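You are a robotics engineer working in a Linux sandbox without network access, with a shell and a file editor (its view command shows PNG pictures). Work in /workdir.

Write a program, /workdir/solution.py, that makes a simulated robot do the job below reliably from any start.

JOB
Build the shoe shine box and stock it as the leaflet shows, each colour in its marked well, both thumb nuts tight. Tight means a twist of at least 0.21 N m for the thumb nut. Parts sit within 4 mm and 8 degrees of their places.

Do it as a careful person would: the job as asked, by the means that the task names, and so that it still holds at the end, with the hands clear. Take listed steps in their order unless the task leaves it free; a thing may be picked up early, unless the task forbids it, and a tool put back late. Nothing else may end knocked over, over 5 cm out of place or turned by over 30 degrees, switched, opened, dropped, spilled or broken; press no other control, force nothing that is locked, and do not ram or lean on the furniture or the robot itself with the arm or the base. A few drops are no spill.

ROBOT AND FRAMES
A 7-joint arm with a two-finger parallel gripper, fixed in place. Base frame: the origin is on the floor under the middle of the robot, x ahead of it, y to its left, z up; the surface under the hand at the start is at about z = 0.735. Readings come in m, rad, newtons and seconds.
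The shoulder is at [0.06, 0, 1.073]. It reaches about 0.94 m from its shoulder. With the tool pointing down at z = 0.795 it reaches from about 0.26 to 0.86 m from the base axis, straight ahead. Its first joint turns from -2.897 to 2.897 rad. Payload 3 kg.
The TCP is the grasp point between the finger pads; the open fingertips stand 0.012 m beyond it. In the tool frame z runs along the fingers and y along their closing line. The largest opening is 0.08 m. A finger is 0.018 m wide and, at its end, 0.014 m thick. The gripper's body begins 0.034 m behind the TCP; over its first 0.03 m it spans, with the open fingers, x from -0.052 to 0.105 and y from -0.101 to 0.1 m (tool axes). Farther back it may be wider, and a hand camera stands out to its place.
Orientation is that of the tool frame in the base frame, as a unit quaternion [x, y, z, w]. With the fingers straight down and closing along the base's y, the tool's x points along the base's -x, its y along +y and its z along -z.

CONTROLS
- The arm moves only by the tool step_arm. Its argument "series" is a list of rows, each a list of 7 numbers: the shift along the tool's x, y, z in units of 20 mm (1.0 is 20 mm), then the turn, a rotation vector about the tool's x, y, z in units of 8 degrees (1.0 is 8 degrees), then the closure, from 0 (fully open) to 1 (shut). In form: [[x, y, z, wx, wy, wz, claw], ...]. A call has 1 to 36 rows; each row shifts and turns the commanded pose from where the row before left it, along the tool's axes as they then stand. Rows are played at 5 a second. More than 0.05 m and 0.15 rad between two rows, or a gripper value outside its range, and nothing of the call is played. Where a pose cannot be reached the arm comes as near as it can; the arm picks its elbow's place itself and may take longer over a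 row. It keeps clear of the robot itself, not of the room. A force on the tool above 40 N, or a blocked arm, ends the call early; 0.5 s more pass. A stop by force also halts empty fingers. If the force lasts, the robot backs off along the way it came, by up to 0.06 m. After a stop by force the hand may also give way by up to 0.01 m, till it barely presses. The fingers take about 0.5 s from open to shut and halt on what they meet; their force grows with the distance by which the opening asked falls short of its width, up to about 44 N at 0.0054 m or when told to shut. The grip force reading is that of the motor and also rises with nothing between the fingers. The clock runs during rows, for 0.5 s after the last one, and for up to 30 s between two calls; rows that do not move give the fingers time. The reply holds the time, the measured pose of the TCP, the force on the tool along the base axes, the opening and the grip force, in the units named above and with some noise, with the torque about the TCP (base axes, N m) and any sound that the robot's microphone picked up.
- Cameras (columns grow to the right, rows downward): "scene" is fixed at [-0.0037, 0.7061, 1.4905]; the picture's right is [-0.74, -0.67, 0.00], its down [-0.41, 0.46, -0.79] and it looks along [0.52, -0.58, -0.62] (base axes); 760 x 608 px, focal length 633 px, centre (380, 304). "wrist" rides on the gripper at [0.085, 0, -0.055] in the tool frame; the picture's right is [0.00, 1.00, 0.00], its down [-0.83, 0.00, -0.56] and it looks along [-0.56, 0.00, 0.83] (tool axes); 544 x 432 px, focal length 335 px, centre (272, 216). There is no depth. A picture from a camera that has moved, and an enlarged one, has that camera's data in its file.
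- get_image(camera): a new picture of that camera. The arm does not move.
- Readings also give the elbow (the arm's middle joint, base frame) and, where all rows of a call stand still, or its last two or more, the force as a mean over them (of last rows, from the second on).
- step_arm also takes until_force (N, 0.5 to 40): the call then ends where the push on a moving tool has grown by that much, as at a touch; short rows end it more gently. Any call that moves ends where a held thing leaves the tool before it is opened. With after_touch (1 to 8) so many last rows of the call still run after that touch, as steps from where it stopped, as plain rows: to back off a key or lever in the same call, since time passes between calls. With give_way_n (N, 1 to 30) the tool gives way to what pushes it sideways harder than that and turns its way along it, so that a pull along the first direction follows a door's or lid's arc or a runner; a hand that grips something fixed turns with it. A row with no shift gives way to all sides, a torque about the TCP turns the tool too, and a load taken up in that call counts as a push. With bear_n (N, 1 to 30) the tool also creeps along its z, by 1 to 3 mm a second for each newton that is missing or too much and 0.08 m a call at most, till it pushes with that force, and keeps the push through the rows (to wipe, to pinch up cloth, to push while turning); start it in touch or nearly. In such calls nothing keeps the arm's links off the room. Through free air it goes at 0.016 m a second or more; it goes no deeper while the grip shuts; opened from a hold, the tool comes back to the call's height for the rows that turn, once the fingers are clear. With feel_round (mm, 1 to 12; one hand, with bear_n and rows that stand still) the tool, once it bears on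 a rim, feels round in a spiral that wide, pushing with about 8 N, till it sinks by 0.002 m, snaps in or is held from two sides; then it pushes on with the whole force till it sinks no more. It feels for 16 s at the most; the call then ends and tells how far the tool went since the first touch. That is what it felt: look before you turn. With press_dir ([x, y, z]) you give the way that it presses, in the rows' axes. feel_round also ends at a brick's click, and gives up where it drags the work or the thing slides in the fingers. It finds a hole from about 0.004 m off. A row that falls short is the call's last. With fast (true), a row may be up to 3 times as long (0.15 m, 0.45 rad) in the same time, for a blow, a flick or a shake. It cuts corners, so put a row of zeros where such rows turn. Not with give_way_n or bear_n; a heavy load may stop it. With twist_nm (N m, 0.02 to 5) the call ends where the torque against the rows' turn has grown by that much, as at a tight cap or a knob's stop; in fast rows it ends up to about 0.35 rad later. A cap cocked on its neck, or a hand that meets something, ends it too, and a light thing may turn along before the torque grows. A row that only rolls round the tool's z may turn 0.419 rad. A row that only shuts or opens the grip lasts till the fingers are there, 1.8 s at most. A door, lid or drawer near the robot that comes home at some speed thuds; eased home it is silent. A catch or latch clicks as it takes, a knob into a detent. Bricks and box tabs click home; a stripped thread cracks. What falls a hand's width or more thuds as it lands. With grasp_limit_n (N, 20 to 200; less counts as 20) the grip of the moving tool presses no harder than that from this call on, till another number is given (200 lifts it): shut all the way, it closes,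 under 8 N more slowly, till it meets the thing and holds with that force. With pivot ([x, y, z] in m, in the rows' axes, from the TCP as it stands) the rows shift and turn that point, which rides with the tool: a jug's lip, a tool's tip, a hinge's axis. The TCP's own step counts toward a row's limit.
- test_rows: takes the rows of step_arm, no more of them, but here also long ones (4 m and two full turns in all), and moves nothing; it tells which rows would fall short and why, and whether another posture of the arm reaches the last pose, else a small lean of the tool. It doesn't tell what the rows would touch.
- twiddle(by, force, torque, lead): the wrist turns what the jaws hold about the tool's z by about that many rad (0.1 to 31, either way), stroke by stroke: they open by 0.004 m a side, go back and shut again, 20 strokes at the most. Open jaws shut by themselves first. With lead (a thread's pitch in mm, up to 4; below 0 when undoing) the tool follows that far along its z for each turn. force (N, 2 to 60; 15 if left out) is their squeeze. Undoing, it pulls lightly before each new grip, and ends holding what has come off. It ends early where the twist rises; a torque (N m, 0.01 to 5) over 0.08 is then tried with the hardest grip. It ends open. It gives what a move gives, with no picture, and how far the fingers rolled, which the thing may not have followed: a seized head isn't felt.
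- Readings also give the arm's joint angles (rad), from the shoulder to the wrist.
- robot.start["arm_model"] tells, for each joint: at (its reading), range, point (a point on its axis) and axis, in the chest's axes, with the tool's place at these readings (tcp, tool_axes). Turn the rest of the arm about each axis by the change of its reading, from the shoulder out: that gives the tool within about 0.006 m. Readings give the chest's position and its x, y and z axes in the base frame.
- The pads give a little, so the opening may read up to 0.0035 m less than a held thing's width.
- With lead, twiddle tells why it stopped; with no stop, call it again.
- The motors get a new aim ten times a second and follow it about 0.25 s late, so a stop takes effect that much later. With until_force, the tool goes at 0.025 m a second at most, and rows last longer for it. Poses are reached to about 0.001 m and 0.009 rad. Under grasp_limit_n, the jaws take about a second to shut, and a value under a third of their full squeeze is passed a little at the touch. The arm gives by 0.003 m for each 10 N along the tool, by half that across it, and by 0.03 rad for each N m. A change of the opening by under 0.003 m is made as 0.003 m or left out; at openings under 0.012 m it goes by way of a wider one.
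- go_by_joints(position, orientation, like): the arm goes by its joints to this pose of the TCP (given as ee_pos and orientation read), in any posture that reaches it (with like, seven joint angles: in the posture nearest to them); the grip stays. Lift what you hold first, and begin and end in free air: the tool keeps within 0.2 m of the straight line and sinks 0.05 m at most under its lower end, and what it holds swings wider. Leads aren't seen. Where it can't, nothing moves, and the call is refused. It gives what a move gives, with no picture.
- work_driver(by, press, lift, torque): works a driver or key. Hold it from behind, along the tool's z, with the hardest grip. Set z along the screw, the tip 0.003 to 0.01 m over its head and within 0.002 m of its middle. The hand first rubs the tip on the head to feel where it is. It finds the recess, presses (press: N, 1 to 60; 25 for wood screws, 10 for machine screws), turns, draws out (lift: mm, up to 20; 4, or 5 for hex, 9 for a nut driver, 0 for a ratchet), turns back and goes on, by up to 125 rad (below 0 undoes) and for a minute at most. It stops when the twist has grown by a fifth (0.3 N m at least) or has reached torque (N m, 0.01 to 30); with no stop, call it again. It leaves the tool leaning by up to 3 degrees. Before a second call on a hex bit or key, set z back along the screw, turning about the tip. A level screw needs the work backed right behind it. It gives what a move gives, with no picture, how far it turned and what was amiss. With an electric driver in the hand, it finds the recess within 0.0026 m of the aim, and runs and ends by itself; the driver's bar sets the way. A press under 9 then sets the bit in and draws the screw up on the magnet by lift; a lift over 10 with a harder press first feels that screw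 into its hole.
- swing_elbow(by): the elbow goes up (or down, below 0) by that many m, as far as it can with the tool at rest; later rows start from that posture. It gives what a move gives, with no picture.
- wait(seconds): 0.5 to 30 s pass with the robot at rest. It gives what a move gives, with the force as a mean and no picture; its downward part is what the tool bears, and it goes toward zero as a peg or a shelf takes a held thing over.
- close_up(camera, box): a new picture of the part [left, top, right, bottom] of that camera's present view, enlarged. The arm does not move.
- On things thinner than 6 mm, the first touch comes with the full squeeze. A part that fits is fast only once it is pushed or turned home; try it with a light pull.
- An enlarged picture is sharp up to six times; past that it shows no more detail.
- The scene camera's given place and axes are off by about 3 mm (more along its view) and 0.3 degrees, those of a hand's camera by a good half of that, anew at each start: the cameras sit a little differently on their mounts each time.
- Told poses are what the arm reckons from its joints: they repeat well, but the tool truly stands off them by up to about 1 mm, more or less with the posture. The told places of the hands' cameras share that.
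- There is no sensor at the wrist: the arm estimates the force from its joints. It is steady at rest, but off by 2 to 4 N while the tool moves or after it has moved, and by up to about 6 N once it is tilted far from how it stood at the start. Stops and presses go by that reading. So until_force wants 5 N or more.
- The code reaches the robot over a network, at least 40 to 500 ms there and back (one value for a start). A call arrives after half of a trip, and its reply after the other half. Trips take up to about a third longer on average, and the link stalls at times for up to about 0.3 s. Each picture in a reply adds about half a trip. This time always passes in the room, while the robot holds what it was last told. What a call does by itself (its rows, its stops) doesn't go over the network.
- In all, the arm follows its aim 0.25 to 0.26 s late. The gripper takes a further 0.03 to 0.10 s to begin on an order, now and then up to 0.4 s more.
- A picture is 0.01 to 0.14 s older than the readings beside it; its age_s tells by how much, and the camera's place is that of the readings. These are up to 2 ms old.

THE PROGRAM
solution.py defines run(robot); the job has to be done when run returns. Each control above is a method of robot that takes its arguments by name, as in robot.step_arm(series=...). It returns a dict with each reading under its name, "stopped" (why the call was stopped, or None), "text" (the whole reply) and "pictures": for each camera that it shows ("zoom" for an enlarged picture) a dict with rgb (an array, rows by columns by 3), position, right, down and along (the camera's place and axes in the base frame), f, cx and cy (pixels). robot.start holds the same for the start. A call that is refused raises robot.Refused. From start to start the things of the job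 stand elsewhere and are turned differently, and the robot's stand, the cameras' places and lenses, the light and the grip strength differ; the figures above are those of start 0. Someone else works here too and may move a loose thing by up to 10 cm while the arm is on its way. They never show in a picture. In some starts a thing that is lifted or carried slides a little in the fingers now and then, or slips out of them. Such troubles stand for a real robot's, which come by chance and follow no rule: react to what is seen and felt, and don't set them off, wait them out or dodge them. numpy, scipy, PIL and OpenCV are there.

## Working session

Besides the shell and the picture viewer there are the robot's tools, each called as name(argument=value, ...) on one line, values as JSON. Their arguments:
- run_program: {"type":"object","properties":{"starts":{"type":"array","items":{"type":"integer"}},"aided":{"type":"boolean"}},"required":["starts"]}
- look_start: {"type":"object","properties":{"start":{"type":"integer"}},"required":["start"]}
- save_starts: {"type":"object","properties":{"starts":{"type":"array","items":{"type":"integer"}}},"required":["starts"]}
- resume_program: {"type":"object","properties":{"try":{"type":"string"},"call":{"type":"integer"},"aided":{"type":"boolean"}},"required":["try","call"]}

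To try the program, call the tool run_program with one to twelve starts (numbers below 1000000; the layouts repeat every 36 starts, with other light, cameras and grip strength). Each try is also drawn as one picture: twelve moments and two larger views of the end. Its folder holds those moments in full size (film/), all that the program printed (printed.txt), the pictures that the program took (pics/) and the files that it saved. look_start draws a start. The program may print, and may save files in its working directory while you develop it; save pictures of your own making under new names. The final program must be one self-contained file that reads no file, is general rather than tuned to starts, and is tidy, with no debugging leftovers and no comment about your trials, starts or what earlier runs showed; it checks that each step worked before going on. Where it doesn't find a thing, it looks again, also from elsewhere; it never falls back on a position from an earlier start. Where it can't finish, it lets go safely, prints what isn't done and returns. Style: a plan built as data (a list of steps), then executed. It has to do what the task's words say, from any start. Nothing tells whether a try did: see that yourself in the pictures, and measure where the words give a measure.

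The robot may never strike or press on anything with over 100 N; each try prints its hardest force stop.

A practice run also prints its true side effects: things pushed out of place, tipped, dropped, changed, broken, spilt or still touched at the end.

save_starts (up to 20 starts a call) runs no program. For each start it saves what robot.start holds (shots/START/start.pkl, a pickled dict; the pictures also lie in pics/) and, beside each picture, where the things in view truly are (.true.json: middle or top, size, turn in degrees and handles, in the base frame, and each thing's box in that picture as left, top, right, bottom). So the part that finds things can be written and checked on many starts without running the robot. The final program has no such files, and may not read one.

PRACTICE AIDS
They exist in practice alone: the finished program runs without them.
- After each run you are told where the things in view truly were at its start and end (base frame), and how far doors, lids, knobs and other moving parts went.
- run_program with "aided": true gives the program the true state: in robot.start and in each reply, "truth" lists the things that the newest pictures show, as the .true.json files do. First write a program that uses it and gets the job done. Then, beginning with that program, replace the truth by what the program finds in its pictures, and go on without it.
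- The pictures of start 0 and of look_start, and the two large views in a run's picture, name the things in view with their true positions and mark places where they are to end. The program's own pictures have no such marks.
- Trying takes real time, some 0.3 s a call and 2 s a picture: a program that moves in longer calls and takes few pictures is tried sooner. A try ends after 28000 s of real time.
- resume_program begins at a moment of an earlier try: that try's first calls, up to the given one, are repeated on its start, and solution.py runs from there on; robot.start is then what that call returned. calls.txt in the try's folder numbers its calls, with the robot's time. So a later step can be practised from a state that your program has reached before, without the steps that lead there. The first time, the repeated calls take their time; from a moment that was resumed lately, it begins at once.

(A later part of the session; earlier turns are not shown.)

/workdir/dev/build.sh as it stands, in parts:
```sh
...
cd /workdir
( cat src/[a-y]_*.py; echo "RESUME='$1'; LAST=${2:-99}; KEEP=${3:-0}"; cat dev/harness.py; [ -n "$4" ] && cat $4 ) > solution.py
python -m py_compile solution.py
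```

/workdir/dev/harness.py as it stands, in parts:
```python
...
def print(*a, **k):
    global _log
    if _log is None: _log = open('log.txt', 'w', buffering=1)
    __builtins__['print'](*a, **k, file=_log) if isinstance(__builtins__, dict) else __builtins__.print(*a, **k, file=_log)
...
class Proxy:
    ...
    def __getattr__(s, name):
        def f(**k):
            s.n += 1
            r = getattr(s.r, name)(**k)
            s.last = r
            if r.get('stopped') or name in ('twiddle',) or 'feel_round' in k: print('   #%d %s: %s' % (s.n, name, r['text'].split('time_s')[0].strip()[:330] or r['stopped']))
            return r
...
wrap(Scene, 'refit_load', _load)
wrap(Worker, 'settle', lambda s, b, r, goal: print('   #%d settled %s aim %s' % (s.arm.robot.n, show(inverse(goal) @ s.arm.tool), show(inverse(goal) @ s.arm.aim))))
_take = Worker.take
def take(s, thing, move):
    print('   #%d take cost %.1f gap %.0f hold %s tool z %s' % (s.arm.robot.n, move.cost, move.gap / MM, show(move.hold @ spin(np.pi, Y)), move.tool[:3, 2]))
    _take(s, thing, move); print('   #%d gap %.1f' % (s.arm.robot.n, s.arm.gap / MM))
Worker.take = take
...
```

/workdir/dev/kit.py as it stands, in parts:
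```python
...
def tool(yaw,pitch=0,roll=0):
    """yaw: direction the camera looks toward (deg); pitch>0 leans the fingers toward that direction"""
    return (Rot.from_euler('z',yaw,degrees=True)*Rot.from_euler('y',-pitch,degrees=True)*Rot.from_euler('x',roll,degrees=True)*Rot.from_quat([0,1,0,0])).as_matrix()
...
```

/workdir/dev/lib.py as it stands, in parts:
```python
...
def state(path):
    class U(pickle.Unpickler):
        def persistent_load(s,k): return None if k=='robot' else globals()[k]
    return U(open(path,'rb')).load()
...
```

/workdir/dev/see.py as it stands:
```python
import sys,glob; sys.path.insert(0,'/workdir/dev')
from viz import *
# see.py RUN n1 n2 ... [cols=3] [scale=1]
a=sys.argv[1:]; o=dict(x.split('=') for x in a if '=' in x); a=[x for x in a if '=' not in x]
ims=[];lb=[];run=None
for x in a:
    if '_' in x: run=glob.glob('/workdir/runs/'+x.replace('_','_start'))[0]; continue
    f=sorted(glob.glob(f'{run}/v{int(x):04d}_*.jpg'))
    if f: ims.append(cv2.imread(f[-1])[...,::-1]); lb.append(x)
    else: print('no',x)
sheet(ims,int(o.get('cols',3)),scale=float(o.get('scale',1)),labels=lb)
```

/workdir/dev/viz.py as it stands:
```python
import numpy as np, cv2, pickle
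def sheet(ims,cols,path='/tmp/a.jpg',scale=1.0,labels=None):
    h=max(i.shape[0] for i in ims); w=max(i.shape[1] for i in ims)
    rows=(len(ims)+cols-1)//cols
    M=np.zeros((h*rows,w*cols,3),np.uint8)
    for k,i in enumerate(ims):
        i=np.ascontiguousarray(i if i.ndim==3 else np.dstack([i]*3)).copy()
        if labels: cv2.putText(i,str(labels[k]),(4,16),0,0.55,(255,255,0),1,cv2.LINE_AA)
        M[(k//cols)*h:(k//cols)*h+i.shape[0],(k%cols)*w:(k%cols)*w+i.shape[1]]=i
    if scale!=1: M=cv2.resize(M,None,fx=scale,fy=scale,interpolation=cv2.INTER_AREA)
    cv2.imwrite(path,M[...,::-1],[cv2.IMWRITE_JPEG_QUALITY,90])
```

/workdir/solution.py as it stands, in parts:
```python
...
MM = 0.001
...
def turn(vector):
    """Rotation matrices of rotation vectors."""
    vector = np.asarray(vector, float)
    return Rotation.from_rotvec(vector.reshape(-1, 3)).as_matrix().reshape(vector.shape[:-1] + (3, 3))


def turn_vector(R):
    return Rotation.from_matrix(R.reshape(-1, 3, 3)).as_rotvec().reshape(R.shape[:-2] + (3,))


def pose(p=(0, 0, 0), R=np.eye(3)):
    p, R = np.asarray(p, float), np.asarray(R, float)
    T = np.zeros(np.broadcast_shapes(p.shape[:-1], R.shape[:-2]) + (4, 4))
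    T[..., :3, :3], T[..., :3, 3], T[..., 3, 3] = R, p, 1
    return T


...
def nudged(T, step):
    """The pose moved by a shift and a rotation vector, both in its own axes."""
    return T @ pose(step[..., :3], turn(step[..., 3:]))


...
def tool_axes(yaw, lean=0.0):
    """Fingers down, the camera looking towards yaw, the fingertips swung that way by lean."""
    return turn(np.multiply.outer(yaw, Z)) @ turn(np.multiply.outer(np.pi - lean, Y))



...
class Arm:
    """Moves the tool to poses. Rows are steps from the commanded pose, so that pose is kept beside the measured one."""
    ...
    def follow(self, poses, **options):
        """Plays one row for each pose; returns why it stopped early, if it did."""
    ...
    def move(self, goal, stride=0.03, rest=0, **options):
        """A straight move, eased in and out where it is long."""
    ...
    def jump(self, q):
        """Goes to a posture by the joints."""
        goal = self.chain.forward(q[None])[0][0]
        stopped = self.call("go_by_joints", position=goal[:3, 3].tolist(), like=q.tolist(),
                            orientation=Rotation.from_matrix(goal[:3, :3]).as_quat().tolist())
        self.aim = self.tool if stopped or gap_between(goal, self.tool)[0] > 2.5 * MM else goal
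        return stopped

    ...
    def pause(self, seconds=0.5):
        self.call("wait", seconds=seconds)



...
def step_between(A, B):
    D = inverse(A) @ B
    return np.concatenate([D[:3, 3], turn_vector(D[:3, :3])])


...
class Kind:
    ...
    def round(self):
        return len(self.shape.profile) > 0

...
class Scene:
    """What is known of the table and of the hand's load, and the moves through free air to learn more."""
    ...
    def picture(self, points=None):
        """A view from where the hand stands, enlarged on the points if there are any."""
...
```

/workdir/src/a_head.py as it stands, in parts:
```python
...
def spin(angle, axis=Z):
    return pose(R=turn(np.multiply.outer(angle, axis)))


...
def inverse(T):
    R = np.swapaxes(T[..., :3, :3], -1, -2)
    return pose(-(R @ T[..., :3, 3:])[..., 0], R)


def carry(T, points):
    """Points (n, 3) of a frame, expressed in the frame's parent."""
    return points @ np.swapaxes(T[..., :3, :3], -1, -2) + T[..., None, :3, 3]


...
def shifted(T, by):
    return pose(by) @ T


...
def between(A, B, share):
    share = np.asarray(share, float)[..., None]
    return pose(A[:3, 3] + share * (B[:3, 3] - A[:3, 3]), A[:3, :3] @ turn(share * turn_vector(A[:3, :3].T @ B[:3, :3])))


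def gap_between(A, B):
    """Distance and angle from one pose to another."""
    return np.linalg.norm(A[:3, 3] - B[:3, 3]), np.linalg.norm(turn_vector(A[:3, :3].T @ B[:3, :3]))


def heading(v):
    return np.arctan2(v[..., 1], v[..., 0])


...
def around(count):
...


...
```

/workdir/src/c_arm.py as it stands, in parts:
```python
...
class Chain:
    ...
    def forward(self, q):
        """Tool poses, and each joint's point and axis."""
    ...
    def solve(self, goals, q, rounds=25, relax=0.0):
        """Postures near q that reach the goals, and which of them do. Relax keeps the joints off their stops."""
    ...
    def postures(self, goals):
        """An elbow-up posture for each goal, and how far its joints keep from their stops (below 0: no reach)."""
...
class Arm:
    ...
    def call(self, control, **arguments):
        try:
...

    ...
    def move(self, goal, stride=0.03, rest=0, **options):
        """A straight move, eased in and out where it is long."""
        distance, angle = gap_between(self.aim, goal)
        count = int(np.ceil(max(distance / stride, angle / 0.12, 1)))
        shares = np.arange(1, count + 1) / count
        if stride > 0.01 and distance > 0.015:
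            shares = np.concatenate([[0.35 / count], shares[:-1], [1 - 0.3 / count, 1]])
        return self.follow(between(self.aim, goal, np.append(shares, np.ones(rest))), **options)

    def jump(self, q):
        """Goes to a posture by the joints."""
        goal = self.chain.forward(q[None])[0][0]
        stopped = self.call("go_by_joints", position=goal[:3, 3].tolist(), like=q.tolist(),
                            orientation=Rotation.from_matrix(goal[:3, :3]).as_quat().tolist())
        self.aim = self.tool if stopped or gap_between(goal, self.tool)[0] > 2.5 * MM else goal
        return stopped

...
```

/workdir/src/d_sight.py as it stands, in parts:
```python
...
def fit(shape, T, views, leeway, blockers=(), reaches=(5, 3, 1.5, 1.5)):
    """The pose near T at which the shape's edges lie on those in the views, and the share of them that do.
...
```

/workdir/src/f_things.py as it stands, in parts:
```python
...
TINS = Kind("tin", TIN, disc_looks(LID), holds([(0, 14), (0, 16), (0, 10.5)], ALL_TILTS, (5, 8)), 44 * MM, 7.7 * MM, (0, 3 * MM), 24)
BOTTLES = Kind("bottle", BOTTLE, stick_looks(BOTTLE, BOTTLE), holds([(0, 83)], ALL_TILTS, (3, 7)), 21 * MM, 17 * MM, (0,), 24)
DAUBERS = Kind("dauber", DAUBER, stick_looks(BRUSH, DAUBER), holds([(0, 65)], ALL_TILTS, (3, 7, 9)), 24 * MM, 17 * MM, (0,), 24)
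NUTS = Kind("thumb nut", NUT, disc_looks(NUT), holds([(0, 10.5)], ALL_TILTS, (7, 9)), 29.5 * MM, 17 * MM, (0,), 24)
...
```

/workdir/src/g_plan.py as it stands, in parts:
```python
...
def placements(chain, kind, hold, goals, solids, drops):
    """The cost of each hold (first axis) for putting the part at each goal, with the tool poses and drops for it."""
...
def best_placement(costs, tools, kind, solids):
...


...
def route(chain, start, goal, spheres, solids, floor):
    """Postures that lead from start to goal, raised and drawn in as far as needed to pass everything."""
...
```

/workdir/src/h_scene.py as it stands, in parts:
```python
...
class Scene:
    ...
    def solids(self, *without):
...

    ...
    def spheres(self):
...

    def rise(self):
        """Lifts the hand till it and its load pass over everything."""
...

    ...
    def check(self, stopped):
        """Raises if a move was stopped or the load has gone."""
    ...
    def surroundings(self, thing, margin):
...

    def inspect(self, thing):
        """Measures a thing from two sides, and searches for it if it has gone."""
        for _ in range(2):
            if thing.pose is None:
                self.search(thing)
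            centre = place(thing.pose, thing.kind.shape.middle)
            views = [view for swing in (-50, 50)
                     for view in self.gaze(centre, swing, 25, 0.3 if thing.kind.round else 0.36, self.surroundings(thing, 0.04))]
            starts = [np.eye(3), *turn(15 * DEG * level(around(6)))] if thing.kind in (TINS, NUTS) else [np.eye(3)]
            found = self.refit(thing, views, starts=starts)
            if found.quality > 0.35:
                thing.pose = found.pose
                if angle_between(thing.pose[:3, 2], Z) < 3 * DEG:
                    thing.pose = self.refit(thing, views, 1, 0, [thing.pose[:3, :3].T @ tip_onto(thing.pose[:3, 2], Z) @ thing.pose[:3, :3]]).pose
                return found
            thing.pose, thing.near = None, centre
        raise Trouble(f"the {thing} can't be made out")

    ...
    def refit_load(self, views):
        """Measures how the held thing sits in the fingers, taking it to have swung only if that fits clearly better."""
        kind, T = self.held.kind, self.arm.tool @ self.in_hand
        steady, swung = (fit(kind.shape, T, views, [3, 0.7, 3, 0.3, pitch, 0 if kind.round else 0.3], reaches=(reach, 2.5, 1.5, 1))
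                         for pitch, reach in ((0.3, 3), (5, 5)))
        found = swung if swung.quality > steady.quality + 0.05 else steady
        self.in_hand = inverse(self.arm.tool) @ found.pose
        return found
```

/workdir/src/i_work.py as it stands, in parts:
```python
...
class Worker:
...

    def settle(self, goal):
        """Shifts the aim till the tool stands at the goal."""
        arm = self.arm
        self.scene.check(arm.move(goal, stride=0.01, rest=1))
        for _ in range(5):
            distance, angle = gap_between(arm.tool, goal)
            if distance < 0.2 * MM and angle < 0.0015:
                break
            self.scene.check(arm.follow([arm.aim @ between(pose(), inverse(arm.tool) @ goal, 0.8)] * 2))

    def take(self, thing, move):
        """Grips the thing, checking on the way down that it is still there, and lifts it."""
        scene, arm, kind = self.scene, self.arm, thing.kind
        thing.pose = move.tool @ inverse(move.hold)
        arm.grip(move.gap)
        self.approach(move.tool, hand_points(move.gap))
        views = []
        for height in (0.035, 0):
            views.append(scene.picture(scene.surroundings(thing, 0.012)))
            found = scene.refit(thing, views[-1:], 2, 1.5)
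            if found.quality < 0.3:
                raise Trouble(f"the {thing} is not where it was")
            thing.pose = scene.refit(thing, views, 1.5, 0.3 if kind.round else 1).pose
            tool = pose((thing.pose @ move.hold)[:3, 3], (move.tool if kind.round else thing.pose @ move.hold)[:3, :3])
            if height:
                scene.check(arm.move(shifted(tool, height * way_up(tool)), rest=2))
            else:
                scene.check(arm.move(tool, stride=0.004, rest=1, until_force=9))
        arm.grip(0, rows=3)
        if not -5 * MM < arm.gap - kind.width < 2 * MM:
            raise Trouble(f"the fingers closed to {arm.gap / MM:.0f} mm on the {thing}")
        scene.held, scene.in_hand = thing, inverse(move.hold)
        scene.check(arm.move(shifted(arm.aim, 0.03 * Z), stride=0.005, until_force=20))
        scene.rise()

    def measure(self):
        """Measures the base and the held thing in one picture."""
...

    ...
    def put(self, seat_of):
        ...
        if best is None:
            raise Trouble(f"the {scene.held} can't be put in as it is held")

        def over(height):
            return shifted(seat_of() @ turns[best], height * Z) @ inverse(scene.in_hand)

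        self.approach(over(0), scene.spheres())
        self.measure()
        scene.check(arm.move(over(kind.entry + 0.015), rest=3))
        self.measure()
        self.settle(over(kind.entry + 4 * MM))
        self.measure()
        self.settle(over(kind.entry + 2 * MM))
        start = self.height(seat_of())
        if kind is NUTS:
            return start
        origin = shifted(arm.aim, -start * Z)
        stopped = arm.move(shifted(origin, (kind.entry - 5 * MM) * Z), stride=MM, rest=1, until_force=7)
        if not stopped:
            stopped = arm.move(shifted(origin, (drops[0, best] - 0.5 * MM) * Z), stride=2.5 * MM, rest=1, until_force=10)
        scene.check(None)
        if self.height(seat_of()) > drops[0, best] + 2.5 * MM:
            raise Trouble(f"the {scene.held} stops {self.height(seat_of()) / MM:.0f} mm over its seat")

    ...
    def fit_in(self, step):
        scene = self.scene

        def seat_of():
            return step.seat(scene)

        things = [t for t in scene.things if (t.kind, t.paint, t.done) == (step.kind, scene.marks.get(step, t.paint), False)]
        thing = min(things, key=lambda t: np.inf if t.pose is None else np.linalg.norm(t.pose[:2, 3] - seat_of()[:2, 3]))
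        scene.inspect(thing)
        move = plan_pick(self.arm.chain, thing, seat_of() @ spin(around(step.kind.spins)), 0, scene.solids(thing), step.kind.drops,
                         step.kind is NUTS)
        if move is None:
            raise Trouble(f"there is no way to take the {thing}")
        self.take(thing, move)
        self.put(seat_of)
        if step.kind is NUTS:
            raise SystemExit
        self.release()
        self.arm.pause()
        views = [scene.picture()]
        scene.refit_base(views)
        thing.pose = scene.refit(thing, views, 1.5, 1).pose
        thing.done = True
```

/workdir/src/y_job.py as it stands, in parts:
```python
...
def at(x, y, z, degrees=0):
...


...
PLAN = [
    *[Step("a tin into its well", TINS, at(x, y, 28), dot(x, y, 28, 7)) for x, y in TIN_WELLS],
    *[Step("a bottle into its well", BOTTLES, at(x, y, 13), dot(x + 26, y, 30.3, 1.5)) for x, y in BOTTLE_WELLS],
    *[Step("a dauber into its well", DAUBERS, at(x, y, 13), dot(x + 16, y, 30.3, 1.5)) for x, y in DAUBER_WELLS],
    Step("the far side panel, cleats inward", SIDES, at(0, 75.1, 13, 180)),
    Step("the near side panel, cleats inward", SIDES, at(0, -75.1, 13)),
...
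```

```bash
cd /workdir; head -2 runs/017_start0/log.txt; grep -h "release at" runs/017_start[03]/log.txt | cut -c1-150;  sed -n '/STEP 7/,$p' runs/017_start0/log.txt | cut -c1-150; sed -n '/STEP 6/,$p' runs/017_start3/log.txt | cut -c1-150; cat > /tmp/s.py <<'E'
import sys; sys.path.insert(0,'/workdir/dev')
from lib import *
i,n,w=state('/workdir/runs/017_start3/trouble.pkl'); sc=w.scene; st=PLAN[i]; K=st.kind; arm=w.arm
print(arm.q, arm.tool[:3,3]); print(arm.chain.low,arm.chain.high)
turns=spin(around(24))
costs,tools,drops=placements(arm.chain,K,inverse(sc.in_hand)[None],st.seat(sc)@turns,sc.solids(),K.drops); print(costs)
b=best_placement(costs[0],tools[0],K,sc.solids()); tool=tools[0,b]
q,room=arm.chain.postures(tool[None]); q,_=arm.chain.solve(shifted(tool,rise(tool,sc.spheres(),.06)*Z)[None],q)
for s in route(arm.chain,arm.q,q[0],sc.spheres(),sc.solids(),sc.floor): print(s,arm.chain.forward(s[None])[0][0,:3,3])
E
python /tmp/s.py; tail -3 runs/017_start3/calls.txt
```

```text
explored: cpu 37 fixtures 4 missing [] mount [1.4 -2.1 -1.8 | -0.06 -0.14 -0.17]
['cream', 'brown', 'black', 'white', 'blue', 'brown', 'cream', 'black']
   #85 release at [88.2 0.2 30.7 | 0.13 0.66 135.42] force [0.1 0.8 3.7]
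   #128 release at [37.4 36.2 27.7 | 0.22 0.18 105.04] force [0.2 0.  3.3]
   #175 release at [38.2 -36.0 28.7 | 0.26 0.28 74.79] force [-0.8 -0.6  2.9]
   #218 release at [-88.1 34.5 14.3 | 0.19 0.03 89.65] force [-1.4 -0.7  7.3]
   #261 release at [-88.0 -32.9 14.3 | -0.08 -0.13 0.32] force [-0.2  0.6  4.2]
   #304 release at [-38.2 -0.3 15.3 | 0.09 -0.09 179.83] force [-1.7 -0.5 12.4]
   #347 release at [-37.7 42.2 15.1 | -0.24 -0.10 44.84] force [-2.1 -1.3  9.6]
   #85 release at [88.1 0.6 28.3 | 0.07 -0.09 134.91] force [-0.1  1.   4.6]
   #130 release at [38.5 36.4 27.9 | -0.41 0.19 105.25] force [ 1.1 -0.4  0.4]
   #173 release at [37.9 -36.4 28.5 | -0.09 0.02 75.26] force [0.1 0.2 3. ]
   #216 release at [-88.0 34.4 15.3 | 0.06 -0.09 90.37] force [ 0.3 -0.7  6.3]
   #259 release at [-87.8 -34.2 14.4 | -0.15 0.10 0.34] force [-1.1  0.2  4.4]
   #302 release at [-38.3 0.2 12.5 | 0.17 -0.14 150.24] force [2.5 0.1 4.1]
STEP 7 black dauber call 352 cpu 58
   #358 refit black dauber q0.61 n253 [1.1 0.6 0.2 | 0.51 -0.26 0.00] tilt 0
   #358 refit black dauber q0.62 n253 [0.1 0.0 0.0 | 0.03 -0.07 0.00] tilt 0
   #358 take cost 0.4 gap 38 hold [0.5 0.0 68.0 | 0.00 10.00 0.00] tool z [-0.12  0.12 -0.98]
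   #362 refit black dauber q0.60 n122 [0.4 0.2 -2.5 | -0.10 0.25 0.00] tilt 0
   #362 refit black dauber q0.59 n122 [0.3 0.2 -1.9 | -0.10 0.15 -0.00] tilt 0
   #364 refit black dauber q0.56 n131 [0.6 0.1 -0.6 | 0.05 0.36 0.00] tilt 1
   #364 refit black dauber q0.57 n253 [-0.2 0.0 1.2 | 0.01 0.01 -0.00] tilt 0
   #368 gap 22.8
   #370 load q0.63 n100 [0.0 0.3 0.5 | -0.02 -0.04 0.00]
   #373 base q0.78 n613 [0.3 0.1 0.1 | 0.11 0.03 0.02]
   #373 load q0.64 n100 [-0.6 -0.1 1.2 | -0.25 -0.16 0.00]
   #375 base q0.72 n422 [-0.1 -0.0 0.2 | 0.11 0.03 -0.01]
   #375 load q0.57 n98 [-0.5 -0.0 0.8 | -0.17 -0.20 0.00]
   #381 settled [0.9 0.0 0.2 | -0.04 -0.15 -0.02] aim [0.3 -0.0 0.0 | -0.07 0.29 0.05]
   #382 base q0.72 n415 [0.1 -0.3 -0.1 | 0.06 0.05 0.01]
   #382 load q0.58 n98 [-0.1 -0.1 0.3 | -0.03 -0.10 0.00]
   #388 settled [-0.4 0.6 -0.0 | -0.09 -0.13 -0.06] aim [-0.1 0.5 0.3 | 0.05 0.13 0.27]
   #390 step_arm: stopped in row 6: the force on the tool changed by as much as was asked; the commanded pose now lies on the row's line, as far along
TROUBLE 7 the black dauber stops 4 mm over its seat call 390
STEP 6 cream dauber call 307 cpu 55
   #313 refit cream dauber q0.50 n277 [-1.3 -0.6 1.5 | -0.93 1.19 0.00] tilt 0
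   #313 refit cream dauber q0.49 n277 [0.1 0.3 0.2 | 0.42 -0.25 0.00] tilt 0
   #313 take cost 1.2 gap 38 hold [1.0 0.0 67.8 | 0.00 20.00 0.00] tool z [ 0.3  -0.17 -0.94]
   #317 refit cream dauber q0.60 n105 [0.4 0.0 -1.6 | 0.13 0.10 0.00] tilt 0
   #317 refit cream dauber q0.60 n105 [0.4 0.0 -1.2 | 0.12 0.04 -0.00] tilt 0
   #319 refit cream dauber q0.55 n124 [0.2 -0.5 -0.6 | -0.09 0.33 0.00] tilt 0
   #319 refit cream dauber q0.55 n227 [0.1 -0.4 -0.3 | -0.21 -0.04 0.00] tilt 0
   #323 gap 23.0
   #325 load q0.53 n89 [-0.8 -1.0 2.4 | -0.17 -0.06 -0.00]
TROUBLE 6 go_by_joints was refused: it found no way there; nothing moved call 327
[ 0.188  0.756  0.052  1.023 -0.328  1.009 -2.257] [0.873 0.145 1.09 ]
[-2.862 -1.728 -2.862  0.105 -2.862 -0.576 -3.648] [2.862 1.728 2.862 3.037 2.862 3.124 2.077]
[[  inf   inf 2.318 0.281 0.436 0.721   inf   inf   inf   inf   inf   inf   inf   inf   inf   inf   inf   inf   inf   inf   inf   inf   inf   inf]]
[0.71  0.494 0.002 1.551 0.216 1.382 0.58 ] [0.51  0.442 0.99 ]
324 469.4 s wait
325 469.6 s get_image
326 471.6 s go_by_joints
```

```bash
cd /workdir && cat > /tmp/x.py <<'E'

def run(robot):
    np.set_printoptions(precision=1, suppress=True, linewidth=170)
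    arm=Arm(robot); scene=Scene(arm,[]); rng=np.random.default_rng(0); res={}
    def err(goal,pic=True):
        if pic: scene.picture()
        D=arm.tool@inverse(goal); return np.concatenate([arm.tool[:3,3]-goal[:3,3],turn_vector(D[:3,:3])])
    def corr(aim,e,g=1): return pose(aim[:3,3]-g*e[:3],turn(-g*e[3:])@aim[:3,:3])
    for p,yaw,lean in (((.55,.1,1.08),.8,.0),((.5,.4,1.08),-1,0),((.45,.0,1.08),2,0.2),((.62,-.2,1.08),-.3,-0.1),((.4,.3,1.08),1.5,0)):
        goal=pose(p,tool_axes(yaw,lean)); q,room=arm.chain.postures(goal[None])
        for m in ('plain','offset','dither'):
            arm.jump(q[0]+(0,-.1,0,0,0,0,0)); arm.move(shifted(goal,.015*Z)); aim=goal; out=[]
            F=arm.chain.forward(np.array([q[0],q[0]+np.array([4,0,4,0,12,0,14])*1e-3]))[0]; side=step_between(*F)
            for k in range(3):
                up=lambda h:shifted(aim,h*MM*Z)
                if m=='plain': rows=[up(10),up(10),up(7),up(4),up(2),aim,aim]
                if m=='offset': rows=[nudged(up(10),side),nudged(up(10),side),nudged(up(8),side*.4),up(6),up(4),up(2),aim,aim]
                if m=='dither': rows=[nudged(up(10),side*a) for a in (1,1,-.7,-.7,.5,.5)]+[nudged(up(h),side*a) for h,a in ((9,-.35),(8,-.35),(7,.2),(6,.2),(4,-.1),(2,0))]+[aim,aim]
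                arm.follow(rows); e=err(goal); out.append(e); 
                if k<2: aim=corr(aim,e)
            arm.move(shifted(aim,-4*MM*Z),stride=MM); out.append(err(shifted(goal,-4*MM*Z)))
            res.setdefault(m,[]).append(out)
    for m,r in res.items():
        r=np.array(r)*1e3; print(m); 
        for k in range(4): print('  ',k,np.sqrt((r[:,k]**2).mean(0)).round(2).tolist(),np.abs(r[:,k]).max(0).round(2).tolist())
E
cat src/[a-y]_*.py /tmp/x.py > solution.py
```

```text
(no output)
```

run_program(starts=[0])

```text
start 0: the program ran to its end; ended at 210 s after 150 calls; force stops 0; side effects: none; picture: runs/018_start0/film.png
truly, at the start (base frame, m): shine box base middle [0.553, 0.07, 0.818], turned -81.0 degrees; green end panel middle [0.473, 0.499, 0.805], turned 0.0 degrees; red side panel middle [0.553, 0.342, 0.769], turned 0.0 degrees; green end panel middle [0.631, 0.5, 0.805], turned 0.0 degrees; red side panel middle [0.553, 0.297, 0.769], turned 0.0 degrees; yellow divider middle [0.552, 0.382, 0.769], turned 0.0 degrees; foot rest middle [0.552, 0.442, 0.762], turned 0.0 degrees; black polish tin middle [0.481, -0.368, 0.753], turned 7.0 degrees; black dauber middle [0.359, -0.284, 0.787], turned 125.0 degrees; brown polish tin middle [0.438, -0.172, 0.753], turned -136.0 degrees; brown dauber middle [0.622, -0.374, 0.787], turned -113.0 degrees; cream polish tin middle [0.588, -0.143, 0.753], turned -94.0 degrees; cream dauber middle [0.683, -0.379, 0.779], turned 68.0 degrees; blue bottle middle [0.616, -0.269, 0.789], turned -69.0 degrees; white bottle middle [0.372, -0.155, 0.789], turned -127.0 degrees; thumb nut middle [0.681, -0.296, 0.744], turned 151.0 degrees
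truly, at the end (base frame, m): shine box base middle [0.553, 0.07, 0.818], turned -81.0 degrees; green end panel middle [0.473, 0.499, 0.805], turned 0.0 degrees; red side panel middle [0.553, 0.342, 0.769], turned 0.0 degrees; green end panel middle [0.631, 0.5, 0.805], turned 0.0 degrees; red side panel middle [0.553, 0.297, 0.769], turned 0.0 degrees; yellow divider middle [0.552, 0.382, 0.769], turned 0.0 degrees; foot rest middle [0.552, 0.442, 0.762], turned 0.0 degrees; black polish tin middle [0.481, -0.368, 0.753], turned 7.0 degrees; black dauber middle [0.359, -0.284, 0.787], turned 125.0 degrees; brown polish tin middle [0.438, -0.172, 0.753], turned -136.0 degrees; brown dauber middle [0.622, -0.374, 0.787], turned -113.0 degrees; cream polish tin middle [0.588, -0.143, 0.753], turned -94.0 degrees; cream dauber middle [0.683, -0.379, 0.779], turned 68.0 degrees; blue bottle middle [0.616, -0.269, 0.789], turned -69.0 degrees; white bottle middle [0.372, -0.155, 0.789], turned -127.0 degrees; thumb nut middle [0.681, -0.296, 0.744], turned 151.0 degrees
plain
   0 [0.22, 0.21, 0.23, 0.86, 3.58, 2.26] [0.3, 0.3, 0.3, 1.02, 7.53, 4.3]
   1 [0.38, 0.18, 0.2, 0.82, 2.42, 2.34] [0.7, 0.3, 0.3, 0.98, 4.75, 4.4]
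   2 [0.29, 0.25, 0.34, 2.26, 2.31, 3.53] [0.5, 0.5, 0.5, 4.84, 3.63, 6.53]
   3 [0.46, 0.34, 0.33, 2.18, 2.33, 3.5] [0.8, 0.5, 0.6, 4.51, 3.9, 6.32]
offset
   0 [0.24, 0.11, 0.26, 2.3, 3.08, 1.27] [0.4, 0.2, 0.4, 3.98, 4.16, 2.21]
   1 [0.26, 0.31, 0.47, 3.89, 3.17, 1.0] [0.5, 0.5, 0.7, 5.73, 5.0, 2.04]
   2 [0.49, 0.34, 0.19, 1.89, 3.48, 3.03] [1.0, 0.5, 0.3, 2.93, 5.93, 6.58]
   3 [0.24, 0.44, 0.3, 2.0, 3.49, 3.01] [0.4, 0.8, 0.5, 3.05, 5.94, 6.61]
dither
   0 [0.24, 0.15, 0.23, 2.74, 1.74, 1.37] [0.4, 0.2, 0.3, 5.72, 3.1, 2.1]
   1 [0.33, 0.19, 0.11, 4.4, 2.59, 1.27] [0.6, 0.3, 0.2, 7.92, 3.6, 1.98]
   2 [0.26, 0.34, 0.23, 5.03, 4.0, 3.26] [0.4, 0.6, 0.3, 6.79, 5.35, 6.22]
   3 [0.23, 0.43, 0.21, 5.05, 4.15, 3.25] [0.3, 0.8, 0.3, 6.88, 5.83, 6.32]
```

```bash
cd /workdir && cat > /tmp/x.py <<'E'

def run(robot):
    np.set_printoptions(precision=1, suppress=True, linewidth=200)
    arm=Arm(robot); scene=Scene(arm,[])
    goal=pose((.55,0,1.08),tool_axes(0.,0.)); q,room=arm.chain.postures(goal[None]); arm.jump(q[0]); arm.pause()
    for ax,st in ((5,2e-3),(4,2e-3),(3,2e-3),(1,3e-4)):
        out=[];cmd=[];Q=[]
        for k in [*range(1,11),*range(9,-3,-1)]:
            s=np.zeros(6); s[ax]=k*st; arm.follow([nudged(goal,s)]*2); out.append(step_between(goal,arm.tool)[ax]); cmd.append(k*st)
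        if ax==5: print(' '.join('%5.1f'%(v*1e3) for v in cmd))
        print(' '.join('%5.1f'%(v*1e3) for v in out))
    out=[]
    for k in (40,0,-40,0,40,1,-40,1,40,2,-40,2,100,0,-100,0,15,0,-15,0):
        s=np.zeros(6); s[5]=k*1e-3; arm.follow([nudged(goal,s)]*2); out.append(step_between(goal,arm.tool)[5]-k*1e-3)
    print(' '.join('%5.1f'%(v*1e3) for v in out))
    for ax in (5,4):
        out=[]
        for k in (20,-20,20,-20):
            s=np.zeros(6); s[ax]=k*1e-3; arm.follow([nudged(goal,s*a) for a in (1,1,.8,.6,.4,.2,0)]); out.append(step_between(goal,arm.tool)[ax])
            for w in (.5,2): arm.pause(w); out.append(step_between(goal,arm.tool)[ax])
        print(' '.join('%5.1f'%(v*1e3) for v in out))
E
cat src/[a-y]_*.py /tmp/x.py > solution.py
```

```text
(no output)
```

run_program(starts=[0])

```text
start 0: the program ran to its end; ended at 166 s after 134 calls; force stops 0; side effects: none; picture: runs/019_start0/film.png
truly, at the start (base frame, m): shine box base middle [0.553, 0.07, 0.818], turned -81.0 degrees; green end panel middle [0.473, 0.499, 0.805], turned 0.0 degrees; red side panel middle [0.553, 0.342, 0.769], turned 0.0 degrees; green end panel middle [0.631, 0.5, 0.805], turned 0.0 degrees; red side panel middle [0.553, 0.297, 0.769], turned 0.0 degrees; yellow divider middle [0.552, 0.382, 0.769], turned 0.0 degrees; foot rest middle [0.552, 0.442, 0.762], turned 0.0 degrees; black polish tin middle [0.481, -0.368, 0.753], turned 7.0 degrees; black dauber middle [0.359, -0.284, 0.787], turned 125.0 degrees; brown polish tin middle [0.438, -0.172, 0.753], turned -136.0 degrees; brown dauber middle [0.622, -0.374, 0.787], turned -113.0 degrees; cream polish tin middle [0.588, -0.143, 0.753], turned -94.0 degrees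; cream dauber middle [0.683, -0.379, 0.779], turned 68.0 degrees; blue bottle middle [0.616, -0.269, 0.789], turned -69.0 degrees; white bottle middle [0.372, -0.155, 0.789], turned -127.0 degrees; thumb nut middle [0.681, -0.296, 0.744], turned 151.0 degrees
truly, at the end (base frame, m): shine box base middle [0.553, 0.07, 0.818], turned -81.0 degrees; green end panel middle [0.473, 0.499, 0.805], turned 0.0 degrees; red side panel middle [0.553, 0.342, 0.769], turned 0.0 degrees; green end panel middle [0.631, 0.5, 0.805], turned 0.0 degrees; red side panel middle [0.553, 0.297, 0.769], turned 0.0 degrees; yellow divider middle [0.552, 0.382, 0.769], turned 0.0 degrees; foot rest middle [0.552, 0.442, 0.762], turned 0.0 degrees; black polish tin middle [0.481, -0.368, 0.753], turned 7.0 degrees; black dauber middle [0.359, -0.284, 0.787], turned 125.0 degrees; brown polish tin middle [0.438, -0.172, 0.753], turned -136.0 degrees; brown dauber middle [0.622, -0.374, 0.787], turned -113.0 degrees; cream polish tin middle [0.588, -0.143, 0.753], turned -94.0 degrees; cream dauber middle [0.683, -0.379, 0.779], turned 68.0 degrees; blue bottle middle [0.616, -0.269, 0.789], turned -69.0 degrees; white bottle middle [0.372, -0.155, 0.789], turned -127.0 degrees; thumb nut middle [0.681, -0.296, 0.744], turned 151.0 degrees
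  2.0   4.0   6.0   8.0  10.0  12.0  14.0  16.0  18.0  20.0  18.0  16.0  14.0  12.0  10.0   8.0   6.0   4.0   2.0   0.0  -2.0  -4.0
 -0.3  -0.3   8.7   6.7   6.7   6.7   6.7  15.7  15.7  15.7  15.7  15.7  15.7   6.7   6.7   6.7   6.7   6.7  -1.3  -0.3  -0.3  -0.3
 -1.6  -1.6  -1.6   6.4   6.4   6.4   6.4  16.4  16.4  16.4  16.4  16.4  16.4  16.4  16.4  16.4   1.4   3.4   3.4   3.4   3.4   3.4
  0.1   0.1   5.6   5.6   5.6  12.4  12.4  12.4  18.9  18.9  18.9  18.9  12.4  12.4  12.4  12.4   5.6   5.6   0.1   0.1   0.1   0.1
 -0.1   0.0   0.5   0.6   1.4   1.4   1.4   2.7   2.7   2.7   2.7   2.7   2.7   2.0   2.0   1.4   0.5   0.6   0.6   0.6  -0.2  -0.8
 -5.3   0.7   1.2   0.7   1.8   1.7   3.2   1.7  -0.2   3.7  -0.8  -3.3   2.8  -1.8  -0.8  -5.8  -3.3   1.2   2.2  -3.8
  1.2   1.2   1.2  -5.8  -5.8  -5.8   1.2   1.2   1.2   3.2   1.2   1.2
  1.4   1.4   1.4   3.4   3.4   3.4   3.4   3.4   3.4  -5.6  -5.6  -5.6
```

```bash
cd /workdir && python - <<'E'
s=open('src/c_arm.py').read()
s=s.replace('''        """Goes to a posture by the joints."""
        goal = self.chain.forward(q[None])[0][0]
        stopped = self.call("go_by_joints", position=goal[:3, 3].tolist(), like=q.tolist(),
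                            orientation=Rotation.from_matrix(goal[:3, :3]).as_quat().tolist())
''','''        """Goes to a posture by the joints, or, if that is refused, by rows along the same way."""
        way = self.chain.forward(np.linspace(self.q, q, 3 + int(np.abs(q - self.q).sum() / 0.12)))[0]
        goal = way[-1]
        try:
            stopped = self.call("go_by_joints", position=goal[:3, 3].tolist(), like=q.tolist(),
                                orientation=Rotation.from_matrix(goal[:3, :3]).as_quat().tolist())
        except Trouble:
            return self.follow(between(way[0], way[1], [0.4]).tolist() and [T for a, b in zip(way, way[1:]) for T in steps_between(a, b, 0.045)])
''').replace("between(way[0], way[1], [0.4]).tolist() and ","")
s=s.replace('''        distance, angle = gap_between(self.aim, goal)
        count = int(np.ceil(max(distance / stride, angle / 0.12, 1)))
        shares = np.arange(1, count + 1) / count
        if stride > 0.01 and distance > 0.015:
            shares = np.concatenate([[0.35 / count], shares[:-1], [1 - 0.3 / count, 1]])
        return self.follow(between(self.aim, goal, np.append(shares, np.ones(rest))), **options)
''','''        way = list(steps_between(self.aim, goal, stride))
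        if stride > 0.01 and gap_between(self.aim, goal)[0] > 0.015:
            way = [between(self.aim, way[0], 0.35), *way[:-1], between(goal, [self.aim, *way][-2], 0.3), goal]
        return self.follow(way + [goal] * rest, **options)
''')
open('src/c_arm.py','w').write(s)
s=open('src/a_head.py').read()
s=s.replace('''def heading(v):''','''def steps_between(A, B, stride):
    """Poses from A on to B, at most stride and 0.12 rad apart."""
    distance, angle = gap_between(A, B)
    count = int(np.ceil(max(distance / stride, angle / 0.12, 1)))
    return between(A, B, np.arange(1, count + 1) / count)


def heading(v):''')
open('src/a_head.py','w').write(s)

s=open('src/h_scene.py').read()
s=s.replace('''        steady, swung = (fit(kind.shape, T, views, [3, 0.7, 3, 0.3, pitch, 0 if kind.round else 0.3], reaches=(reach, 2.5, 1.5, 1))
                         for pitch, reach in ((0.3, 3), (5, 5)))
''','''        steady, swung = (fit(kind.shape, T, views, [2, 0.7, height, 0.3, pitch, 0 if kind.round else 0.3], reaches=(reach, 2.5, 1.5, 1))
                         for height, pitch, reach in ((0.05, 0.2, 3), (4, 5, 5)))
''').replace("taking it to have swung only","taking it to have slid or swung only")
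s=s.replace('''                thing.pose = found.pose
                if angle_between''','''                thing.pose = found.pose
                if angle_between''').replace('''thing.pose[:3, :3]]).pose
                return found
''','''thing.pose[:3, :3]]).pose
                return views
''')
open('src/h_scene.py','w').write(s)

s=open('src/i_work.py').read()
a=s.index("    def settle("); b=s.index("    def take(")
s=s[:a]+'''    def settle(self, goal, ends):
        """Brings the ends (points of the tool's frame) to where the goal has them, sideways to a fraction of a millimetre.

        The joints stick and then slip, so the tool is jogged off and back till it comes to rest well enough.
        """
        arm, offsets = self.arm, []
        self.scene.check(arm.move(goal, stride=0.004, rest=1))
        for tries in range(12):
            misses = (carry(arm.tool, ends) - carry(goal, ends)) @ goal[:3, 1]
            if np.abs(misses).max() < (0.2 + 0.025 * tries) * MM:
                break
            offsets.append(step_between(arm.aim, arm.tool))
            aim = nudged(goal, -np.sum(offsets, 0) / (len(offsets) + 1))
            miss = step_between(goal, arm.tool)
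            jog = np.array([0, 1.5 * MM, 0, 0, 0, 0.012]) * np.sign(miss) * (np.abs(miss) > (1, 0.1 * MM, 1, 1, 1, 0.0012))
            self.scene.check(arm.follow([nudged(aim, jog)] * 3 + [aim] * 2))

'''+s[b:]
s=s.replace("def take(self, thing, move):","def take(self, thing, move, views):")
s=s.replace('''        views = []
        for height in (0.035, 0):
            views.append(scene.picture(scene.surroundings(thing, 0.012)))
''','''        for height in (0.035, 0):
            views = [*views, scene.picture(scene.surroundings(thing, 0.012))]
''')
s=s.replace("        scene.inspect(thing)\n","        views = scene.inspect(thing)\n").replace("self.take(thing, move)","self.take(thing, move, views)")
s=s.replace('''        scene.check(arm.move(over(kind.entry + 0.015), rest=3))
        self.measure()
        self.settle(over(kind.entry + 4 * MM))
        self.measure()
        self.settle(over(kind.entry + 2 * MM))
        start''','''        scene.check(arm.move(over(kind.entry + 0.012), rest=3))
        self.measure()
        if kind.round:
            scene.check(arm.move(over(kind.entry + 3 * MM), stride=0.004, rest=1))
        else:
            self.settle(over(kind.entry + 3 * MM), carry(scene.in_hand, np.outer((-1, 1), kind.shape.high[0] * X)))
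        start''')
s=s.replace("> drops[0, best] + 2.5 * MM:","> min(drops[0, best] + 5 * MM, kind.entry - 2.5 * MM):")
open('src/i_work.py','w').write(s)
s=open('src/y_job.py').read()
s=s.replace("at(x, y, 13), dot","at(x, y, 14), dot")
open('src/y_job.py','w').write(s)
s=open('src/f_things.py').read()
s=s.replace("21 * MM, 17 * MM","21 * MM, 16 * MM").replace("24 * MM, 17 * MM","24 * MM, 16 * MM")
open('src/f_things.py','w').write(s)
s=open('dev/harness.py').read()
s=s.replace("lambda s, b, r, goal:","lambda s, b, r, goal, *a:").replace("def take(s, thing, move):","def take(s, thing, move, *a):").replace("_take(s, thing, move);","_take(s, thing, move, *a);")
s=s.replace("r['text'].split('time_s')[0].strip()[:330] or r['stopped']))","r['text'].split('time_s')[0].strip()[:(330 if name == 'twiddle' or 'feel_round' in k else 70)] or r['stopped']), r['ft_force'], r['moment'])")
open('dev/harness.py','w').write(s)
E
sh dev/build.sh /workdir/runs/017_start0/state7.pkl 99 0
```

```text
(no output)
```

resume_program(try="017_start0", call=352)

```text
start 0: the program ran to its end; ended at 666 s after 95 calls; force stops 0; side effects: shine side0 is still touched; picture: runs/020_start0/film.png
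truly, at the start (base frame, m): shine box base middle [0.553, 0.07, 0.818], turned -81.0 degrees; green end panel middle [0.473, 0.499, 0.805], turned 0.0 degrees; red side panel middle [0.553, 0.342, 0.769], turned 0.0 degrees; green end panel middle [0.631, 0.5, 0.805], turned 0.0 degrees; red side panel middle [0.553, 0.297, 0.769], turned 0.0 degrees; yellow divider middle [0.552, 0.382, 0.769], turned 0.0 degrees; foot rest middle [0.552, 0.442, 0.762], turned 0.0 degrees; black polish tin middle [0.481, -0.368, 0.753], turned 7.0 degrees; black dauber middle [0.359, -0.284, 0.787], turned 125.0 degrees; brown polish tin middle [0.438, -0.172, 0.753], turned -136.0 degrees; brown dauber middle [0.622, -0.374, 0.787], turned -113.0 degrees; cream polish tin middle [0.588, -0.143, 0.753], turned -94.0 degrees; cream dauber middle [0.683, -0.379, 0.779], turned 68.0 degrees; blue bottle middle [0.616, -0.269, 0.789], turned -69.0 degrees; white bottle middle [0.372, -0.155, 0.789], turned -127.0 degrees; thumb nut middle [0.681, -0.296, 0.744], turned 151.0 degrees
truly, at the end (base frame, m): shine box base middle [0.553, 0.069, 0.818], turned -80.0 degrees; green end panel middle [0.473, 0.499, 0.805], turned 0.0 degrees; red side panel middle [0.482, 0.055, 0.818], turned -80.0 degrees; green end panel middle [0.631, 0.5, 0.805], turned 0.0 degrees; red side panel middle [0.624, 0.081, 0.775], turned 100.0 degrees; yellow divider middle [0.552, 0.382, 0.769], turned 0.0 degrees; foot rest middle [0.552, 0.442, 0.762], turned 0.0 degrees; black polish tin middle [0.524, 0.025, 0.773], turned 45.0 degrees; black dauber middle [0.506, 0.1, 0.793], turned -150.0 degrees; brown polish tin middle [0.595, 0.038, 0.773], turned -142.0 degrees; brown dauber middle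 [0.546, 0.107, 0.793], turned 16.0 degrees; cream polish tin middle [0.568, -0.018, 0.773], turned -129.0 degrees; cream dauber middle [0.589, 0.113, 0.793], turned 62.0 degrees; blue bottle middle [0.506, 0.15, 0.795], turned -119.0 degrees; white bottle middle [0.573, 0.162, 0.795], turned -88.0 degrees; thumb nut middle [0.448, -0.29, 0.751], turned 61.0 degrees
TROUBLE 9 the red side panel stops 45 mm over its seat call 447
```

```bash
cd /workdir; sed -n '/STEP 8/,$p' runs/020_start0/log.txt | cut -c1-150; ls runs/020_start0/v* | tr '\n' ' ' | sed 's/runs.020_start0.//g'
```

```text
STEP 8  side panel call 383 cpu 5
   #389 refit red side panel q0.77 n458 [-0.1 0.1 0.8 | -0.06 -0.07 0.01] tilt 0
   #389 refit red side panel q0.77 n458 [-0.0 -0.2 -0.0 | -0.24 0.09 0.00] tilt 0
   #389 take cost 4.8 gap 22 hold [-47.0 0.0 48.9 | -15.69 0.00 179.32] tool z [ 0.17  0.   -0.98]
   #393 refit red side panel q0.76 n107 [-1.6 -1.1 -4.3 | -0.60 1.29 -0.01] tilt 1
   #393 refit red side panel q0.74 n562 [0.2 0.1 0.2 | 0.45 -0.06 0.03] tilt 0
   #395 refit red side panel q0.79 n95 [-0.4 -1.3 -2.0 | -0.64 0.09 -0.09] tilt 0
   #395 refit red side panel q0.71 n656 [0.1 -0.0 0.1 | 0.17 0.10 0.06] tilt 1
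   #399 gap 7.4
   #401 load q0.76 n57 [0.6 -0.9 -0.0 | -0.19 0.06 -0.13]
   #406 base q0.79 n315 [-0.0 0.3 0.2 | -0.06 0.03 -0.00]
   #406 load q0.69 n57 [-0.0 -0.3 0.0 | -0.34 0.06 0.06]
   #408 base q0.80 n265 [0.1 0.1 0.4 | -0.04 0.06 -0.01]
   #408 load q0.71 n57 [-0.0 -0.1 -0.0 | -0.10 0.04 -0.02]
   #412 settled [-0.4 -0.1 -0.6 | -0.01 0.02 -0.06] aim [0.2 -0.2 0.5 | 0.10 0.03 0.13]
   #414 release at [-0.1 75.1 14.0 | 0.26 0.37 -179.96] force [2.7 0.8 6.8]
   #419 base q0.78 n455 [0.2 -0.6 -0.7 | -0.12 -0.05 -0.00]
   #419 refit red side panel q0.90 n127 [-0.5 0.9 -1.2 | 0.13 -0.03 -0.02] tilt 0
STEP 9  side panel call 419 cpu 7
   #425 refit red side panel q0.77 n430 [-0.3 0.4 0.8 | 0.46 -0.06 -0.05] tilt 0
   #425 refit red side panel q0.76 n430 [-0.1 -0.1 -0.0 | -0.21 0.19 0.00] tilt 0
   #425 take cost 2.6 gap 22 hold [24.0 -0.0 49.0 | 0.00 -0.00 180.00] tool z [-0.  0. -1.]
   #429 refit red side panel q0.80 n138 [-2.1 0.0 -3.8 | 0.28 0.77 -0.00] tilt 1
   #429 refit red side panel q0.76 n568 [0.3 0.1 0.0 | 0.28 -0.16 0.00] tilt 0
   #431 refit red side panel q0.79 n110 [-1.9 -0.7 -1.9 | 0.07 0.15 0.00] tilt 0
   #431 refit red side panel q0.71 n675 [0.1 -0.1 0.1 | 0.18 -0.02 -0.03] tilt 0
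   #435 gap 7.4
   #437 load q0.84 n36 [-1.2 -0.6 0.0 | -0.14 0.05 -0.02]
   #440 base q0.82 n191 [0.1 0.6 0.4 | 0.01 0.04 0.00]
   #440 load q0.82 n35 [-0.4 -0.0 0.0 | -0.06 0.05 -0.02]
   #442 base q0.85 n196 [0.2 -0.4 0.0 | 0.09 0.07 -0.01]
   #442 load q0.77 n35 [-0.3 0.0 0.0 | -0.04 0.04 -0.01]
   #445 settled [0.3 -0.1 0.5 | -0.03 -0.25 -0.05] aim [-0.1 -0.3 0.1 | -0.05 0.11 0.00]
   #447 step_arm: stopped in row 5: the force on the tool changed by as much as was asked; the commanded pose now lies on the row's line, as far along
TROUBLE 9 the red side panel stops 45 mm over its seat call 447
v0355_r.jpg v0358_r.jpg v0362_r.jpg v0364_r.jpg v0370_l.jpg v0373_l.jpg v0375_l.jpg v0383_r.jpg v0386_r.jpg v0389_r.jpg v0393_r.jpg v0395_r.jpg v0401_l.jpg v0406_l.jpg v0408_l.jpg v0419_r.jpg v0422_r.jpg v0425_r.jpg v0429_r.jpg v0431_r.jpg v0437_l.jpg v0440_l.jpg v0442_l.jpg 
```

```bash
cd /workdir && python dev/see.py 020_0 395 401 408 431 440 442; tail -3 runs/020_start0/log.txt | cut -c1-400
```

```text
   #445 settled [0.3 -0.1 0.5 | -0.03 -0.25 -0.05] aim [-0.1 -0.3 0.1 | -0.05 0.11 0.00]
   #447 step_arm: stopped in row 5: the force on the tool changed by as much as was asked; the commanded pose now lies on the row's line, as far along as the tool got [0.8, -0.8, 0.2] [0.33, 0.02, -0.15]
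TROUBLE 9 the red side panel stops 45 mm over its seat call 447
```

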